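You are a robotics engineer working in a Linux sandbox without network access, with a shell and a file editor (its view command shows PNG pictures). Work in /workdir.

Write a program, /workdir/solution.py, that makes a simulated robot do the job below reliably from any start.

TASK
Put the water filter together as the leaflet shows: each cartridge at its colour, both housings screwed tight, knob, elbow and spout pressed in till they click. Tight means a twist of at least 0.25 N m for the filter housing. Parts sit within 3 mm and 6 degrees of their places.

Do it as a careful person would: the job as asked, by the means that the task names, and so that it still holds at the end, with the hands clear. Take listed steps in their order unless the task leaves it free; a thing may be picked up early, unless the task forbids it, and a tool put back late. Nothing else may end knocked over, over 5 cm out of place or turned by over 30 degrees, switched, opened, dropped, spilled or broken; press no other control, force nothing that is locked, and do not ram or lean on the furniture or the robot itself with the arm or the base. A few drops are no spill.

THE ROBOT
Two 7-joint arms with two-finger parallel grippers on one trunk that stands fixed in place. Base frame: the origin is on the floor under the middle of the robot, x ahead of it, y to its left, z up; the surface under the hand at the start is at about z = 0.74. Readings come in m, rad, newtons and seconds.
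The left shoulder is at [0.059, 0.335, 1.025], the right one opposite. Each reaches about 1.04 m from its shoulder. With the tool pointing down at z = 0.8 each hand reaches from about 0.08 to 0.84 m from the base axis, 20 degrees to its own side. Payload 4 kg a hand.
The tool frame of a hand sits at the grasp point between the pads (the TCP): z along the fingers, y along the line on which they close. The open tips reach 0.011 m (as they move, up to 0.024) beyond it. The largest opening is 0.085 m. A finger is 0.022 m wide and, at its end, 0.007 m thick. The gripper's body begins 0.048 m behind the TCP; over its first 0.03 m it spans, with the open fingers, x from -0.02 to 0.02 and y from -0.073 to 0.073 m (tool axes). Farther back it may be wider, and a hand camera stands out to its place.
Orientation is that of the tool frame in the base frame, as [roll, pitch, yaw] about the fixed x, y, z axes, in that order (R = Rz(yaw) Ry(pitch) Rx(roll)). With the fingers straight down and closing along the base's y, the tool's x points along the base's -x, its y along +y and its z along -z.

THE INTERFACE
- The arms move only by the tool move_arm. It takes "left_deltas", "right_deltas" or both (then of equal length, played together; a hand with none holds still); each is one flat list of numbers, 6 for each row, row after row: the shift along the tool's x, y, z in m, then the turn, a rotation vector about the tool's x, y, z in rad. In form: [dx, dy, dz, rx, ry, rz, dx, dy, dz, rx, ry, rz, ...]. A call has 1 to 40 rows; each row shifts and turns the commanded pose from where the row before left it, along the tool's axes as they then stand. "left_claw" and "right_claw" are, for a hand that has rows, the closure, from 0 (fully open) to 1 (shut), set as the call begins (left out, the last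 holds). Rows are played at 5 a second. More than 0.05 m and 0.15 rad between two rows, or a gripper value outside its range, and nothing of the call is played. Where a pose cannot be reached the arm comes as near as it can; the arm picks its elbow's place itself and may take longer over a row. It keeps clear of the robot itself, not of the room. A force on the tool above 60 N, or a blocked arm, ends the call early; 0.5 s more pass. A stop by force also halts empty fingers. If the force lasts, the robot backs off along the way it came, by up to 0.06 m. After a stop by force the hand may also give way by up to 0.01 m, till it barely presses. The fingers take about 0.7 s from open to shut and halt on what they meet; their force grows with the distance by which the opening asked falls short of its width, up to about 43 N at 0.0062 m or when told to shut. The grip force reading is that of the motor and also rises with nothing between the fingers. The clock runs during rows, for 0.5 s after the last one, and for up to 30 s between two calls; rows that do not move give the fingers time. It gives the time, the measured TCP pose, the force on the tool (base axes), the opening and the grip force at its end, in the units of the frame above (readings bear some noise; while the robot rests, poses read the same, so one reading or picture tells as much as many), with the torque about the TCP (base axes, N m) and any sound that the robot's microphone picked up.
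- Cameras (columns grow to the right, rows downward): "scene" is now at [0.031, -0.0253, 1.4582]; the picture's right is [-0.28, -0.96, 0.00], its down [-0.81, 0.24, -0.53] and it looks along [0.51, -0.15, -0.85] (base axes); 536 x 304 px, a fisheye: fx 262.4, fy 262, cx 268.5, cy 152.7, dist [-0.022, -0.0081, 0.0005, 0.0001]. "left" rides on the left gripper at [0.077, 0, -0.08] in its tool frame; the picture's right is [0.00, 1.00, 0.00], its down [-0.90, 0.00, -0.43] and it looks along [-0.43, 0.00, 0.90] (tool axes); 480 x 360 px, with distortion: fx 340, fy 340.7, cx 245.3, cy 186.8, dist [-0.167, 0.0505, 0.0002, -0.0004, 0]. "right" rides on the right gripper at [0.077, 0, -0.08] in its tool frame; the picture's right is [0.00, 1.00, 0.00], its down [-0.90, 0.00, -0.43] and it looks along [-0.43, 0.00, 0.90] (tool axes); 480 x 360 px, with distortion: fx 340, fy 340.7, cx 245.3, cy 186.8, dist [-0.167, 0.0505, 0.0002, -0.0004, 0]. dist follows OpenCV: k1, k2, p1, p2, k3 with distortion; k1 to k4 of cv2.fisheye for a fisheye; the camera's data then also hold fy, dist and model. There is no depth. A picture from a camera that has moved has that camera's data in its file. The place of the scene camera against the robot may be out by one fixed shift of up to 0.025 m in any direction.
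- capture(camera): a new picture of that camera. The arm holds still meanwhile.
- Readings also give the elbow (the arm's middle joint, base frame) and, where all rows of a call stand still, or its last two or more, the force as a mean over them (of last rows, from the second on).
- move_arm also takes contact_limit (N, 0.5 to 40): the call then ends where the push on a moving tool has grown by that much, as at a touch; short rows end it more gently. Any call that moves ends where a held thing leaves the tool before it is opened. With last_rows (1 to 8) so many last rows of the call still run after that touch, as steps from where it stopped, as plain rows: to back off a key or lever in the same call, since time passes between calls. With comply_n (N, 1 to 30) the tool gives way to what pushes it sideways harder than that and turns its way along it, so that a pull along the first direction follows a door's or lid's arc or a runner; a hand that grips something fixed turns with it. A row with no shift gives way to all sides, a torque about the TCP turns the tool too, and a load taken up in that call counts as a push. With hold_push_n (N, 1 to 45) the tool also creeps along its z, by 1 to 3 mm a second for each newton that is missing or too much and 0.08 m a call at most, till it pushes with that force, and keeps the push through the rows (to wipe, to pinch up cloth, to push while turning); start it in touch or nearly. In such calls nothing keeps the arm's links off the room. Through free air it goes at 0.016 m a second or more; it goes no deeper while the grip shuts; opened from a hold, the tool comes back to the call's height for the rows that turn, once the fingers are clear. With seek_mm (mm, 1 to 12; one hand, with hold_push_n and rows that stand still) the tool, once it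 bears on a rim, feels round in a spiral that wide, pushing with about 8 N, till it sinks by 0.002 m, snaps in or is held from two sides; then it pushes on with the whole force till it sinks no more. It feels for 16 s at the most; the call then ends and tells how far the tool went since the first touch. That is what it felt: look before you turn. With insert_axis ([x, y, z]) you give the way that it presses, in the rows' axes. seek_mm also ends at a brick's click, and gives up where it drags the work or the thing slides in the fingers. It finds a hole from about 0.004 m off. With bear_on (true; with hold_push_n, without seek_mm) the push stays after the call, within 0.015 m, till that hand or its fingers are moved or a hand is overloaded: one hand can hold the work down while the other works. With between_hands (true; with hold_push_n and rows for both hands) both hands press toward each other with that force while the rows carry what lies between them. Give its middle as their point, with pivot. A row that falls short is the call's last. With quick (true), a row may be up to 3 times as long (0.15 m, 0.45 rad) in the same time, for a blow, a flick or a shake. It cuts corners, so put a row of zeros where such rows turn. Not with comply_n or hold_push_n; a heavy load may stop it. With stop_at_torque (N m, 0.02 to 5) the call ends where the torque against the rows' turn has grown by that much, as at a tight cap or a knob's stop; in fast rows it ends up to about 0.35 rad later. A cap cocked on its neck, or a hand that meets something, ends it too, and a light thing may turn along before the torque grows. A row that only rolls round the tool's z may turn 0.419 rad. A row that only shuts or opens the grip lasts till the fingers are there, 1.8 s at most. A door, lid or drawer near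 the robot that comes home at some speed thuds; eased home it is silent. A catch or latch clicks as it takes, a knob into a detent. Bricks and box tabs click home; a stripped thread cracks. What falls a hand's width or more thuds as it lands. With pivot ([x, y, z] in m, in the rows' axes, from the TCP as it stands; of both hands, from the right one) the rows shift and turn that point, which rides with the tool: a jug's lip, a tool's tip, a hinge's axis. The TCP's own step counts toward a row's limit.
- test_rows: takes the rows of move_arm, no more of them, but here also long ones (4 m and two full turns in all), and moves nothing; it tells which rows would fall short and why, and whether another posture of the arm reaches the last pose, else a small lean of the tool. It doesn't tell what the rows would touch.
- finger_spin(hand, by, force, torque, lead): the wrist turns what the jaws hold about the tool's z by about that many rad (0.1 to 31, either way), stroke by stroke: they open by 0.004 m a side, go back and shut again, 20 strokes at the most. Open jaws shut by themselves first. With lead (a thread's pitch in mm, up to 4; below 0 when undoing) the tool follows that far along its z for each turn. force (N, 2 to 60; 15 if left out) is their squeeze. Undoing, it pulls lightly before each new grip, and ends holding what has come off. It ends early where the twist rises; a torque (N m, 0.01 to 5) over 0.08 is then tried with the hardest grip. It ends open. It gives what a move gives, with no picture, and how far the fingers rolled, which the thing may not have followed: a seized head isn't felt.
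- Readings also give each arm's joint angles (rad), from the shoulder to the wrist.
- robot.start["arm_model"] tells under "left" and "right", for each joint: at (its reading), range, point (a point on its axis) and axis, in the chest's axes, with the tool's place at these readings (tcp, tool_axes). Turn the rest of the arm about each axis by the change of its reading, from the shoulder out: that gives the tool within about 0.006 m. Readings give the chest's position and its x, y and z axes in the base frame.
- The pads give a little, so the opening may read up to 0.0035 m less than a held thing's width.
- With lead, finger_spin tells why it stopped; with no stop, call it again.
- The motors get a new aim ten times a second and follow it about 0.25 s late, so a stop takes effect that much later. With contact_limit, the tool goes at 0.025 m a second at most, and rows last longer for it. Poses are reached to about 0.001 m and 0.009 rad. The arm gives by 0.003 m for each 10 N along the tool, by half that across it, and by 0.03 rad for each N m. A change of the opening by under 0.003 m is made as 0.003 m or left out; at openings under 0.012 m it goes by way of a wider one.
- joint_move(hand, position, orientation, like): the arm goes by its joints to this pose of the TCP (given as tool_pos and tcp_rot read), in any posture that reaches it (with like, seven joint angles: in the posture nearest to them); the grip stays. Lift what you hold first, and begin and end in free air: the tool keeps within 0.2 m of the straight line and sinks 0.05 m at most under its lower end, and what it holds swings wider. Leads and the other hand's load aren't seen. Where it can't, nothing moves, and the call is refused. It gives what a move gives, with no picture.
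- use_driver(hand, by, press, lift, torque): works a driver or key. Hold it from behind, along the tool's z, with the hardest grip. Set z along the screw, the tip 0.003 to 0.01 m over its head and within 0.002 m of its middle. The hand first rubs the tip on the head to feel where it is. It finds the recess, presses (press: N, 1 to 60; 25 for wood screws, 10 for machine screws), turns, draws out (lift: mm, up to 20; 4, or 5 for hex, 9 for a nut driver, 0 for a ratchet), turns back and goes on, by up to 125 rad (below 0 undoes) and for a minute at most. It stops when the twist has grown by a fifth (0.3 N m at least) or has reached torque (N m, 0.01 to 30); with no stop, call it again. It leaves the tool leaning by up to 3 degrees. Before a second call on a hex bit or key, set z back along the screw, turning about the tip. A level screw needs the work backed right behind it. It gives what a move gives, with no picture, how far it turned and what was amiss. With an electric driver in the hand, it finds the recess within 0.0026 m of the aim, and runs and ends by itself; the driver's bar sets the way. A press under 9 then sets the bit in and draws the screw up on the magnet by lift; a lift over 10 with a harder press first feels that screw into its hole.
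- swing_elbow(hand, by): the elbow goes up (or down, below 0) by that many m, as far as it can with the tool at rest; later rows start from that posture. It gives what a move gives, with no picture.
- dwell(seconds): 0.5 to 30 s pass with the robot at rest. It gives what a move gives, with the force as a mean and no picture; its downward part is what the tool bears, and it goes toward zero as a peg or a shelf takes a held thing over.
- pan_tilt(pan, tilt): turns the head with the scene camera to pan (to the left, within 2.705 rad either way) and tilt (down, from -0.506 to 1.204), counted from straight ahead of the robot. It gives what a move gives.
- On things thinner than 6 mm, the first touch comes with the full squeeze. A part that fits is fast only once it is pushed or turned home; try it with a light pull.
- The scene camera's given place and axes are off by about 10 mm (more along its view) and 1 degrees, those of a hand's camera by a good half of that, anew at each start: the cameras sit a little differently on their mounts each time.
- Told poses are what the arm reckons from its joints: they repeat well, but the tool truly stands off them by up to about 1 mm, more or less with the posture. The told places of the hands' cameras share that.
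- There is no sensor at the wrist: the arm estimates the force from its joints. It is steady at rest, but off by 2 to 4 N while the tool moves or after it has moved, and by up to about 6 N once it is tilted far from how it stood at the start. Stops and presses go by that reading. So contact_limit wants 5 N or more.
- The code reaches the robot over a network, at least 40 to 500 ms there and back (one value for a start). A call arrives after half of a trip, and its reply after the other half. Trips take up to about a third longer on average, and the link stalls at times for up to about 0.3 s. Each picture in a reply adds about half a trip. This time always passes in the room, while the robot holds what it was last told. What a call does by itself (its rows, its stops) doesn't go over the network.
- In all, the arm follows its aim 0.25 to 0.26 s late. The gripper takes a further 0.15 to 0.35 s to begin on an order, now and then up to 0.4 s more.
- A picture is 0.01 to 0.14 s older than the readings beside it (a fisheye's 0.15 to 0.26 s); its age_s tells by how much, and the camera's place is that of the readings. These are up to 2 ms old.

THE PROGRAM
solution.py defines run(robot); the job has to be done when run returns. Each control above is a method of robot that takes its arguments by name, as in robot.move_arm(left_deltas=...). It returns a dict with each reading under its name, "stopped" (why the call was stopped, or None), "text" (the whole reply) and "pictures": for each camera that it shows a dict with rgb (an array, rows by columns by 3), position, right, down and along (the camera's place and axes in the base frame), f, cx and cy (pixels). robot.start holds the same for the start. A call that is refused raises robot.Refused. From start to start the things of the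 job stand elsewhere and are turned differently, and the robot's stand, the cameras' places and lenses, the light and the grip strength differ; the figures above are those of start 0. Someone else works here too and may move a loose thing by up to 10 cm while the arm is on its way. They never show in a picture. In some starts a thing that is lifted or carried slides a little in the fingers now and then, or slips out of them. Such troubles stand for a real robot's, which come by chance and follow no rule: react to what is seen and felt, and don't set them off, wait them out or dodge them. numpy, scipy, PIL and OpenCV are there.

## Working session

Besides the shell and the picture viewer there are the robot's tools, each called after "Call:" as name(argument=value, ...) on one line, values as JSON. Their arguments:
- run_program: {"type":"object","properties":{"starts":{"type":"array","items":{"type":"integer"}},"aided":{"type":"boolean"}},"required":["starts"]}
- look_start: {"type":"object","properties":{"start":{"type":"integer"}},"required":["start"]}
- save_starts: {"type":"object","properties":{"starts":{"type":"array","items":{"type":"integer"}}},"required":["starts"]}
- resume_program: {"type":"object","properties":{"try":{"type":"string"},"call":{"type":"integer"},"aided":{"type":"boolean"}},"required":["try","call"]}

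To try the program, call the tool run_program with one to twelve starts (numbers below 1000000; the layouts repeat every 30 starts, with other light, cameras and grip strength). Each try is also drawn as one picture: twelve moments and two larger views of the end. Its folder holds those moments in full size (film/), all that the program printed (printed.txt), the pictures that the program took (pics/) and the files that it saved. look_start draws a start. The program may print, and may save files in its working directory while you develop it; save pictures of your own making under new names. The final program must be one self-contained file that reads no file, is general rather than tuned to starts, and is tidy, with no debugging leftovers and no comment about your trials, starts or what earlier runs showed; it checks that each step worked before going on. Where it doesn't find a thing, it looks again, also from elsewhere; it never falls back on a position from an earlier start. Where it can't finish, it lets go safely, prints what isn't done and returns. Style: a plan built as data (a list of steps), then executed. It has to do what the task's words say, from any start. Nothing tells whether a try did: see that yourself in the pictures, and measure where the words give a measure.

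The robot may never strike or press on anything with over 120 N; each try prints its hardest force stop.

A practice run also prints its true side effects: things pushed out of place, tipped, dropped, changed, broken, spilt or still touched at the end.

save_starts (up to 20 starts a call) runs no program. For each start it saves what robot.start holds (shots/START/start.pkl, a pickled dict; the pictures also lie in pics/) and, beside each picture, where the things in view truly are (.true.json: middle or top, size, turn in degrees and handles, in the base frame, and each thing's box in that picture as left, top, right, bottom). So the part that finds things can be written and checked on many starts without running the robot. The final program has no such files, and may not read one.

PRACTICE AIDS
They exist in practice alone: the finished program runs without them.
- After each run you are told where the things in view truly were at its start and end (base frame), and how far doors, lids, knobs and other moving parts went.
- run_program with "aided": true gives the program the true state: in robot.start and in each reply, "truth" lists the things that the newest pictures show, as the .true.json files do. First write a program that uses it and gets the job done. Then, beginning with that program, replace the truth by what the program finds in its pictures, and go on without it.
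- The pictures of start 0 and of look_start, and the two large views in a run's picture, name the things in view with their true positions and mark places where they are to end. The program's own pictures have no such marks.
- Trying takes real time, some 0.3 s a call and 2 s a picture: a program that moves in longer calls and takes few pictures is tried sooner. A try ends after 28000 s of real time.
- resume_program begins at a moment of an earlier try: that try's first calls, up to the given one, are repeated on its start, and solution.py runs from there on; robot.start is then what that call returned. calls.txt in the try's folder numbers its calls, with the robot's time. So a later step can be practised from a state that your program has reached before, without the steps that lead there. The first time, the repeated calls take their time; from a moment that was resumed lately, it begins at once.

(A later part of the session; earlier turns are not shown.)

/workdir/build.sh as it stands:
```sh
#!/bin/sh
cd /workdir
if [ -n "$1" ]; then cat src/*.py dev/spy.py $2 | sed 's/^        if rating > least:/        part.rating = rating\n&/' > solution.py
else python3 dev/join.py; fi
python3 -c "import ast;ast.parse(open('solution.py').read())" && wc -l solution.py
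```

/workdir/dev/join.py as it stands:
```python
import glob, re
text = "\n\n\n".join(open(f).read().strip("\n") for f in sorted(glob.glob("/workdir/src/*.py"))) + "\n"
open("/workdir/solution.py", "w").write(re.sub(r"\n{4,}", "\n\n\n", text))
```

View /workdir/v/a.png

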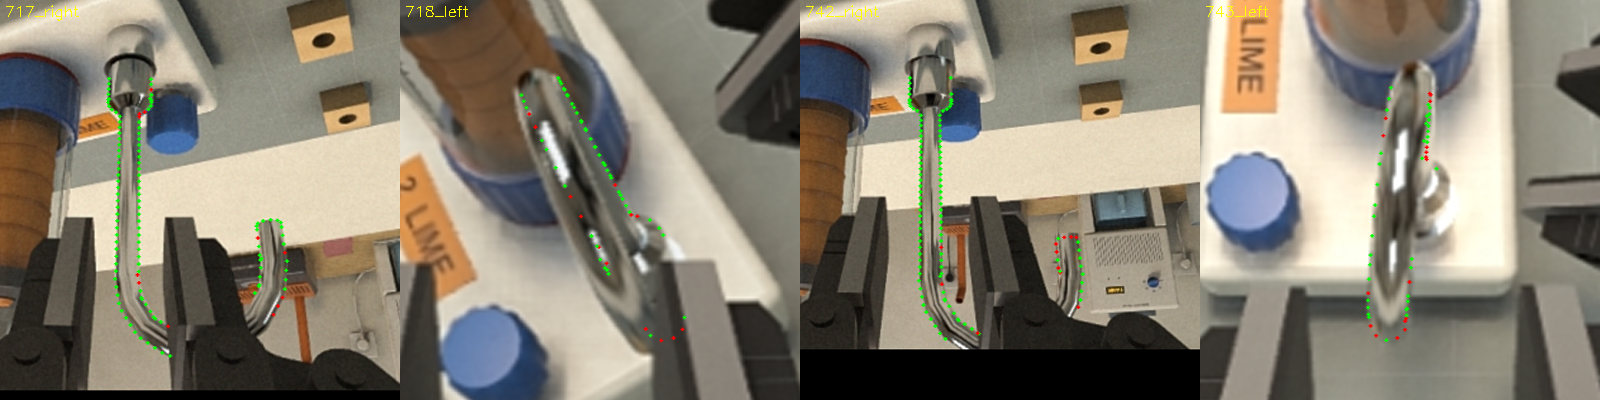

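```bash
cd /workdir && ./build.sh && cmp solution.py /tmp/solution_026.py && echo same && wc -l solution.py src/* && cat src/75_job*
```

```text
2313 solution.py
same
  2313 solution.py
    10 src/00_head.py
    95 src/10_geometry.py
   167 src/20_solids.py
    51 src/30_things.py
    93 src/35_kinds.py
    81 src/40_arm.py
   213 src/50_view.py
   171 src/55_search.py
   242 src/57_scene.py
   270 src/60_motion.py
   223 src/62_grips.py
   187 src/70_lookout.py
   465 src/75_job.py
    41 src/80_plan.py
  4622 total
# ---------------------------------------------------------------- the work

STROKE, TWIST = 2.1, 0.5
DEEPER = {SEAL: 0.003, CENTRER: 0.0015}

# Ways of the closed fingertips at a sealing ring: how far out from its seat towards its high side, and how high.
WIPE, NUDGE = mm((21, 23), (21, 18.5), (25, 13), (29, 1)), mm((-50, 20), (-50, 2), (-30, 2))


def deviation(T, seat, kind):
    """How far a pose is from a seat: sideways, upwards, in its tilt and, unless the kind is round, in its turn."""
    D = inverse(seat) @ T
    return np.hypot(*D[:2, 3]), D[2, 3], angle_between(D[:3, 2], UP), 0.0 if kind.round else np.arctan2(D[1, 0], D[0, 0])


class Job(Lookout):
    """Takes the parts up and fits them to the base."""

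    def seat_of(self, step):
        return self.scene.base.T @ pose(p=mm(*step.seat))

    def at_seat(self, step, within):
        """The parts of the step's kind that are known to lie no farther than this beside its seat."""
        return [part for part in self.scene.parts if part.kind is step.kind and part.T is not None
                and deviation(part.T, self.seat_of(step), part.kind)[0] < within]

    def turned(self, step, T, angle):
        """A pose turned clockwise about a seat's axis, and lowered as by a thread."""
        axis = self.seat_of(step)
        return axis @ pose(about(2, -angle), -0.0005 * angle * UP) @ inverse(axis) @ T

    def look_at_seat(self, hand, step, height, wanted=2, keep_clear=()):
        """Views of a spot over a seat from so many sides, each set right by what it shows of the base.

        This hand stays where it is, the other one goes round if need be.
        """
        point, helper = mm(*step.seat) + height * UP, self.other(hand)
        spots = apply(self.scene.base.T, [point, point - min(height, 0.02) * UP])
        views = [self.view(one) for one in (hand, helper)[:wanted] if one.faces(spots[0])]
        shown = self.scene.track_base(views, point)
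        while len(shown) < wanted and len(views) < 4:
            if not self.watch(helper, spots, [view.eye for view in views], keep_clear):
                break
            views.append(self.view(helper))
            shown = self.scene.track_base(shown + views[-1:], point)
        if not shown:
            self.base_lost = True
            raise Mishap("the base is not where it was")
        return shown

    # Picking up, passing on and putting down.

    def close_in(self, hand, part, grip, distances, locate):
        """Nears a part along the fingers, measuring its place anew before each leg, and grips it."""
        for distance in distances:
            locate()
            if hand.feel(backed(part.T @ grip.T, distance)) > 0.004:
                raise Mishap(f"the {hand.side} hand met something on its way to the {part.kind.name}")
        hand.shut(grip.width)

    def take(self, hand, part, grip):
        way_out, views, planned = FITTINGS[part.kind].way_out, [], part.middle
        settled = part.T[2, 2] > 0.9995 and part.kind is not SEAL or part.kind.stem and abs(part.T[2, 2]) < 0.01

        def locate():
            views.append(self.view(hand))
            share = self.scene.track(part, views, STANDING if settled else LYING)
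            moved = np.linalg.norm(part.middle - planned)
            if not share or moved > 0.007:
                raise (Moved if share > 0.6 and moved < 0.012 else Mishap)(f"the {part.kind.name} is not where it was")
            if part.kind is KNOB and socket_on_top(part.T, views):
                part.turn_over()
                raise Moved("the knob lies the other way round")

        self.park(self.other(hand))
        hand.jaws(grip.opening)
        self.travel(hand, way_out(part.T @ grip.T))
        try:
            self.close_in(hand, part, grip, (0.035, -DEEPER.get(part.kind, 0.0)), locate)
        except Mishap as trouble:
            if not isinstance(trouble, Moved):
                hand.shunned.append(part.T @ grip.T)
                part.lose()
            raise
        part.fast = self.scene.on_base(part) and hand.feel(shifted(hand.T, 0.015 * UP), force=12.0) > 0.006
        if part.fast:
            hand.jaws(grip.opening)
            raise Mishap(f"the {part.kind.name} is held fast")
        part.rest, part.swivelled = part.T[:3, :3], False
        hand.part, hand.grip, hand.refuge = part, grip, way_out(part.T @ grip.T)[-1]
        hand.retreat()

    def let_go(self, hand, release):
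        """Opens the jaws, gives way to whatever they meet in that, and draws back."""
        hand.part, before = None, hand.T
        hand.jaws(hand.grip.width + release)
        hand.rows([0, 1.3 * difference(before, hand.T)[1], 0, 0, 0, 0])
        hand.refuge = backed(hand.T, 0.075)
        hand.feel(backed(hand.T, 0.024))
        hand.retreat()

    def measure_grip(self, hand, views):
        part = hand.part
        part.T = hand.T @ inverse(hand.grip.T)
        if not self.scene.track(part, views, HELD, hand.T[:3, :3]):
            raise Mishap(f"the {part.kind.name} cannot be made out in the fingers")
        hand.grip = hand.grip._replace(T=inverse(part.T) @ hand.T)

    def hand_over(self, giver, grip):
        """Holds the part out, so that the other hand takes it with this grip."""
        taker, part, count = self.other(giver), giver.part, 4000
        spots = pose(Rotation.random(count, self.chance).as_matrix(),
                     self.chance.uniform(mm(430, -150, 880), mm(700, 150, 1080), (count, 3)))
        ways = {giver: lambda T: [T, backed(T, 0.075)], taker: lambda T: [backed(T, 0.09), T]}
        cost = 3 * spots[:, 2, 3]
        for hand, held in (giver, giver.grip), (taker, grip):
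            usable = np.isfinite(cost)
            tools = spots[usable] @ held.T
            cost[usable] += rated(hand, tools[None], [held[1:]], ways[hand], self.fixtures(part), 1.9, 0.03)[0]
            cost[usable] += 10 * np.maximum(0.15 - hand.outward * backed(tools, hand.arm.hand)[:, 1, 3], 0)
        if not np.isfinite(cost.min()):
            raise Mishap("the hands find no place to meet")
        self.park(taker)
        self.travel(giver, ways[giver](spots[cost.argmin()] @ giver.grip.T))
        taker.jaws(grip.opening)
        self.travel(taker, ways[taker](part.T @ grip.T))
        self.close_in(taker, part, grip, (0.03, 0.0), lambda: self.measure_grip(giver, list(map(self.view, self.hands))))
        taker.part, taker.grip, taker.refuge = part, grip, None
        self.let_go(giver, FITTINGS[part.kind].release)

    def set_down(self, hand, planner=None):
        """Lays the held part on a free spot of the board; with a planner, on one from which it can be fitted."""
        part, board, count = hand.part, self.scene.board, 1500
        kind, fitting, upright = part.kind, FITTINGS[part.kind], self.chance.random(count) < 0.3
        R = any_turns(count, self.chance) @ np.where(upright[:, None, None], np.eye(3), part.rest)
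        T = pose(R, apply(board.T, self.chance.uniform(mm(-260, -120, 0), mm(260, 80, 0), (count, 3))) - R @ kind.middle)
        foot, lowest = ((apply(T, balls[:, :3])[..., 2] - balls[:, 3]).min(axis=1)
                        for balls in (kind.balls, carried(hand.grip.T, hand.balls())))
        T = shifted(T, (TABLE_HEIGHT + BOARD_TOP / 1000 + 0.002 - lowest)[:, None] * UP)
        obstacles = self.fixtures(part)
        around = Solids(self.scene.solids(part, board)[1:] + board.solids()[2:])
        room = (around.distance(apply(T, kind.balls[:, :3]), 0.1) - kind.balls[:, 3]).min(axis=1)
        cost = rated(hand, (T @ hand.grip.T)[None], [hand.grip[1:]], fitting.way_out, obstacles, 1.65, 0.0)[0]
        cost += np.where((room > 0.015) & (foot < lowest + 0.02), 200 * (foot - lowest) - 15 * room, np.inf)
        cost += upright * (3.0 if kind.stem else 0.3)
        cost += 4 * np.linalg.norm(T[:, :2, 3] - mm(550, 0), axis=1) + self.chance.random(count) * 0.5
        best = [k for k in np.argsort(cost)[:12] if np.isfinite(cost[k])]
        if not best:
            raise Mishap(f"there is no free spot for the {kind.name}")
        spot = T[next((k for k in best if planner and np.isfinite(planner.best_pick(T[k], obstacles)[0])), best[0])]
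        tool = spot @ hand.grip.T
        self.park(self.other(hand))
        self.travel(hand, fitting.way_out(tool)[::-1])
        hand.feel(shifted(tool, -0.003 * UP))
        self.let_go(hand, fitting.release)
        views = [self.view(hand)]
        if self.scene.track(part, views, ADRIFT):
            part.T = self.scene.fit(part, part.T, views).T
        else:
            part.lose()

    # Fitting.

    def fetch(self, step, planner):
        """Picks up the part of the step's kind that suits its seat best; returns the hand that holds it."""
        options = []
        for part in self.at_seat(step, 0.04) or self.at_seat(step, np.inf):
            cost, hand, grip = planner.best_pick(part.T, self.fixtures(part))
            if hand is None:
                cost, hand, grip = planner.any_pick(part.T, self.fixtures(part), self.chance)
                cost += 10
            towards_seat = np.sign(step.seat[0]) * place(inverse(self.scene.base.T), part.middle)[0]
            options.append((cost - 6 * towards_seat, hand, part, grip))
        _, hand, part, grip = min(options, key=lambda option: option[0])
        if hand is None:
            part.lose()
            raise Mishap(f"there is no way to grip the {part.kind.name}")
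        self.take(hand, part, grip)
        return hand

    def bring(self, step):
        """Gets a part to the step's seat, passing it from hand to hand or laying it down anew if need be."""
        planner = Planner(self.hands, FITTINGS[step.kind], self.seat_of(step))
        for _ in range(5):
            hand = next((hand for hand in self.hands if hand.part), None)
            if hand is None:
                self.find_lost(step.kind)
                hand = self.fetch(step, planner)
            part, obstacles = hand.part, self.fixtures(hand.part)
            cost, tool = planner.best_seating(hand, hand.grip, obstacles)
            passing, grip = planner.best_taking(self.other(hand), hand.grip, obstacles) if cost > 1.5 else (np.inf, None)
            if passing < cost:
                self.hand_over(hand, grip)
            elif np.isfinite(cost):
                self.insert(hand, step, tool)
                return part
            else:
                self.set_down(hand, planner)
        raise Mishap(f"the {step.kind.name} could not be got into a grip that fits")

    def hover(self, hand, tools, height):
        """Takes the held part to this height over its seat, for the first of these seating poses that can be reached."""
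        fitting = FITTINGS[hand.part.kind]
        cost = hand.rate(fitting.way_in(np.array(tools))[1:3], hand_balls(hand.width), self.fixtures(hand.part),
                         fitting.room - 0.002)
        tool = next(compress(tools, np.isfinite(cost)), None)
        if tool is None:
            raise Mishap(f"the {hand.part.kind.name} has shifted in the fingers")
        hand.feel(shifted(tool, height * UP))
        return tool

    def line_up(self, hand, step, height, keep_clear):
        """Brings the held part right over its seat, at this height; returns the tool's pose that would seat it."""
        part = hand.part
        for _ in range(4):
            self.measure_grip(hand, self.look_at_seat(hand, step, height, 2, keep_clear))
            seat = self.seat_of(step)
            if part.kind.round:
                seat = pose(frame(seat[:3, 2], part.T[:3, 0]), seat[:3, 3])
            aside, above, tilt, turn = deviation(part.T, seat, part.kind)
            askew = max(tilt, abs(turn))
            as_held = [shifted(hand.T, seat[:3, 3] - part.T[:3, 3])] if askew < 0.06 else []
            tool = self.hover(hand, [seat @ hand.grip.T] + as_held, height)
            if aside < 0.0018 and askew < 0.04 and above < height + 0.006:
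                break
        return tool

    def watch_arch(self, watcher, part, step, keep_clear=()):
        """Takes a camera to where it looks down along the plane of a spout's arch; tells whether it got there."""
        top = part.kind.probes[np.argsort(part.kind.probes[:, 2])[-4:], :3]
        sides = apply(self.seat_of(step), [(9, 0, 0)] + [(0, 9, 0)] * 3)
        return self.watch(watcher, apply(part.T, top), sides, keep_clear, 0.85)

    def true_up(self, hand, step, tool, height, keep_clear):
        """Turns the held part to point the right way, as seen from above; returns the tool's pose that would seat it."""
        part, watcher, seat = hand.part, self.other(hand), self.seat_of(step)
        if self.watch_arch(watcher, part, step, keep_clear):
            for _ in range(3):
                turned = part.T @ pose(about(2, [-0.3, -0.15, 0.15, 0.3]))
                if self.scene.track(part, [self.view(watcher)], SEATED, elsewhere=turned) < 0.55:
                    break
                turn = deviation(part.T, seat, part.kind)[3]
                hand.grip = hand.grip._replace(T=inverse(seat) @ self.turned(step, tool, turn))
                tool = self.hover(hand, [seat @ hand.grip.T], height)
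                if abs(turn) < 0.04:
                    break
        return tool

    def lower(self, hand, tool, height, enough, push=0):
        """Lowers the held part towards this height over its seat.

        If it sticks, the hand feels for the way in; then it pushes a push fit, and tries any other part a little aside.
        """
        def sticks():
            return hand.T[2, 3] > tool[2, 3] + enough

        hand.feel(shifted(tool, height * UP))
        if sticks():
            hand.seek()
            hand.feel(pose(tool[:3, :3], np.r_[hand.T[:2, 3], tool[2, 3] + height]))
            hand.ease()
        if sticks() and push:
            hand.push(min(push, 25))
        for spot in shifted(tool, 0.0018 * about(2, np.arange(8) * np.pi / 4)[:, 0]):
            if sticks() and not push:
                hand.feel(shifted(spot, (hand.T[2, 3] - tool[2, 3] + 0.003) * UP), shifted(spot, height * UP))
        if sticks():
            raise Mishap(f"the {hand.part.kind.name} did not go in")

    def insert(self, hand, step, tool):
        part, fitting, watcher = hand.part, FITTINGS[step.kind], self.other(hand)
        way, seat = fitting.way_in(tool), self.seat_of(step)
        swept = [item for T in way[1:] for item in hand_solids(T, hand.width + 0.01)]
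        self.park(watcher)
        self.travel(hand, way)
        heights = *fitting.entries, fitting.entries[0] + max(part.kind.heart[2] * bool(part.kind.stem), 0.015)
        self.watch(watcher, [place(seat, height * UP) for height in heights], [(way[1] @ hand.mount)[:3, 3]], swept)
        for entry, following in zip(fitting.entries, (*fitting.entries[1:], None)):
            tool = self.line_up(hand, step, entry + 0.004, swept)
            if following:
                self.lower(hand, tool, following + 0.004, following + 0.01)
        if part.kind is SPOUT:
            tool = self.true_up(hand, step, tool, entry + 0.004, swept)
        self.lower(hand, tool, fitting.rest - 0.003, fitting.sunk, fitting.push)
        if fitting.push and not part.fast:
            hand.push(fitting.push)
        self.let_go(hand, fitting.release)

    def inspect(self, part, step):
        """Measures where a part lies that has been let go at its seat; how it is turned shows best from above."""
        heart = place(self.seat_of(step), part.kind.heart)
        hand = min(self.hands, key=lambda hand: np.linalg.norm(hand.T[:3, 3] - heart))
        if part.kind is ELBOW:
            top = place(self.seat_of(step), 2 * part.kind.middle[2] * UP)
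            self.aim_camera(hand, top, top + 0.17 * UP + LEEWAY / 2, 20 * np.linalg.norm(LEEWAY, axis=1))
        if part.kind is SPOUT:
            self.watch_arch(self.other(hand), part, step)
        views = self.look_at_seat(hand, step, part.kind.heart[2])
        share = self.scene.track(part, views, SEATED if part.kind.stem else ADRIFT, elsewhere=[self.seat_of(step)])
        if not share:
            part.lose()
            raise Mishap(f"the {part.kind.name} is not at its seat")
        if part.kind is ELBOW and self.is_on(part, step):
            self.scene.fit_in_port(part, self.seat_of(step), views, 0.85 * share)

    # Finishing what is on its seat but not yet home.

    def reach_over(self, part, step, offset, holds, gap, way=lambda T: [shifted(T, 0.06 * UP), T], turn=0.0):
        """Brings the best placed hand to the start of a way to a spot by a seat; returns it and the tool's pose there."""
        def spot():
            return shifted(self.seat_of(step), offset) @ pose(about(2, turn))

        grips = Grips(part.kind, holds, (gap,))
        costs = np.array([rated(hand, spot() @ grips.T, grips.jaws, way, self.fixtures(part), 1.65)
                          for hand in self.hands]) + grips.cost[:, None]
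        if not np.isfinite(costs.min()):
            raise Mishap(f"no hand reaches the {part.kind.name} at its seat")
        side, *index = cheapest(costs)
        hand, grip = self.hands[side], grips.one(*index)
        self.park(self.other(hand))
        hand.jaws(grip.opening)
        self.travel(hand, way(spot() @ grip.T))
        self.look_at_seat(hand, step, 0.0, 1, hand_solids(spot() @ grip.T, grip.opening))
        return hand, spot() @ grip.T

    def slip_down(self, part, step):
        """Nudges a sealing ring that hangs beside its seat nearer, or wipes its high side over the edge of the boss."""
        seat = self.seat_of(step)
        beside = deviation(part.T, seat, part.kind)[0] > 0.005
        out = unit((seat[:3, 3] - place(part.T, 0.024 * UP)) * (1, 1, 0))
        spots = [r * out + z * UP for r, z in (NUDGE if beside else WIPE)]
        hand, tool = self.reach_over(part, step, spots[1], from_above(0, 5.7, steepest=20), 0)
        first, *rest = (shifted(tool, spot - spots[1]) for spot in spots)
        hand.feel(first)
        hand.feel(*rest, step=0.002, force=8.0 if beside else 22.0)
        hand.retreat()

    def swivel(self, part, step, holds, angle, push=0.0):
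        """Turns a part clockwise in its port, and then pushes it down with up to this force."""
        hand, tool = self.reach_over(part, step, 0.001 * UP, holds, 8, lambda T: [backed(T, 0.06), T], angle)
        if hand.feel(backed(tool, 0.02), tool) > 0.004:
            raise Mishap(f"the fingers did not get round the {part.kind.name}")
        opening, rest, clicks = hand.opening, hand.force, hand.clicks
        hand.shut(holds[0].width / 1000)
        count = int(abs(angle) / 0.05) + 1
        hand.rows([hand.giving_way(rest)] + [difference(tool, self.turned(step, tool, angle / count))] * count)
        if push:
            hand.push(push)
        part.swivelled, part.fast = True, part.fast or hand.clicks > clicks
        hand.jaws(opening)
        hand.retreat()

    def turn_needed(self, part, step):
        """How far to swivel a part; what is measured after a first swivel is as much the camera's error as its own."""
        return deviation(part.T, self.seat_of(step), part.kind)[3] * (0.0 if part.fast else 0.5 if part.swivelled else 1.0)

    def push_home(self, part, step):
        """Turns a spout to point the right way and, unless that was far, pushes it down till it clicks."""
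        turn = self.turn_needed(part, step)
        self.swivel(part, step, FITTINGS[SPOUT].holds[:1], turn, 52.0 * (abs(turn) < 0.1))

    def press_home(self, part, step):
        """Once a part points the right way, presses on its top till it clicks; a centring ring, till it is down."""
        turn = self.turn_needed(part, step)
        if abs(turn) > 0.035:
            return self.swivel(part, step, from_above(14.6, 36.5, turns=SPINS[::12]), turn)
        hand, tool = self.reach_over(part, step, 0 * UP, FITTINGS[part.kind].presses, 0)
        clicks = hand.clicks
        hand.feel(shifted(tool, 0.015 * UP), shifted(tool, -0.003 * UP))
        for force in 40.0, 52.0:
            if hand.clicks == clicks:
                hand.push(force)
            if hand.clicks > clicks or part.kind is CENTRER and hand.T[2, 3] < tool[2, 3] + 0.0045:
                part.fast = True
                break
        hand.retreat()

    def screw_tight(self, part, step):
        """Turns a housing down its thread, stroke by stroke, till it bears a firm twist."""
        def arc(angle):
            count = int(abs(angle) / 0.135) + 1
            return [difference(tool, self.turned(step, tool, angle / count))] * count

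        def way(T):
            return [shifted(T, 0.06 * UP)] + [self.turned(step, T, angle) for angle in np.linspace(0, STROKE, 5)]

        height = deviation(part.T, self.seat_of(step), part.kind)[1]
        hand, tool = self.reach_over(part, step, height * UP, from_above(48.5, 90, 14, steepest=20), 6, way)
        if hand.feel(shifted(tool, 0.04 * UP), tool) > 0.004:
            raise Mishap("the fingers did not get round the housing")
        opening = hand.opening
        for _ in range(16):
            idle, rest, start = hand.torque[2], hand.force, hand.T
            hand.shut(0.048)
            stuck = hand.rows([hand.giving_way(rest)] + arc(STROKE), stop_at_torque=TWIST)["stopped"]
            for _ in range(6 if stuck else 0):
                if hand.torque[2] - idle > 1.2 * TWIST:
                    break
                hand.rows(arc(0.012)[0] + hand.giving_way(rest) / 2)
            loaded, easing = hand.torque[2], hand.giving_way(rest)
            hand.jaws(opening)
            part.fast = bool(stuck) and loaded - hand.torque[2] > 0.75 * TWIST
            if part.fast:
                break
            hand.rows([easing] + arc(-np.linalg.norm(difference(start, hand.T)[3:]) if stuck else -STROKE))
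        hand.refuge = shifted(hand.T, 0.06 * UP)
        hand.retreat()

    # Steps.

    def is_on(self, part, step):
        """Whether a part is on its guide, if not yet home."""
        aside, above, tilt, turn = deviation(part.T, self.seat_of(step), part.kind)
        widest, steepest = {SEAL: (0.014, 0.5), CENTRER: (0.005, 0.3)}.get(part.kind, (0.005, 0.15))
        return aside < widest and tilt < steepest and above < FITTINGS[part.kind].sunk + 0.003 and abs(turn) < 0.5

    def is_home(self, part, step):
        aside, above, tilt, turn = deviation(part.T, self.seat_of(step), part.kind)
        if step.fastened:
            return part.fast and aside < 0.007 and above < 0.004 and max(tilt, abs(turn)) < 0.15
        return aside < 0.003 and -0.005 < above < 0.002 and tilt < 0.09

    def advance(self, step, afresh):
        """Does what a step still lacks, and checks it; afresh, a part that lies on the seat is taken up again."""
        if self.base_lost:
            self.find_base()
        for hand in self.hands:
            if hand.part and afresh:
                self.set_down(hand)
        part = None
        if not any(hand.part for hand in self.hands):
            self.find_lost(step.kind)
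            part = next(iter(self.at_seat(step, 0.016)), None)
        if part:
            self.inspect(part, step)
        stuck = part and not part.fast and (not step.finish or afresh and part.kind not in (CENTRER, HOUSING))
        if not part or not self.is_home(part, step) and (stuck or not self.is_on(part, step)):
            part = self.bring(step)
            self.inspect(part, step)
        for _ in range(3):
            if step.finish and self.is_on(part, step) and not self.is_home(part, step):
                step.finish(self, part, step)
                self.inspect(part, step)
        if not self.is_home(part, step):
            raise Mishap(f"the {part.kind.name} is not home")
        self.scene.join(part, pose(p=mm(*step.seat)))

    def recover(self):
        """Takes both hands back into free air."""
        self.keep_above(None)
        for hand in self.hands:
            if hand.part is None and hand.width < hand.opening - 0.002:
                hand.jaws(hand.opening)
            if hand.refuge is not None and np.linalg.norm(hand.T[:3, 3] - hand.refuge[:3, 3]) > 0.005:
                hand.play([hand.refuge], 0.006)

    def withdraw(self):
        """Lays down what is still held, and takes the hands clear."""
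        for hand in self.hands:
            if hand.part:
                self.set_down(hand)
        for hand in self.hands:
            self.park(hand)
```

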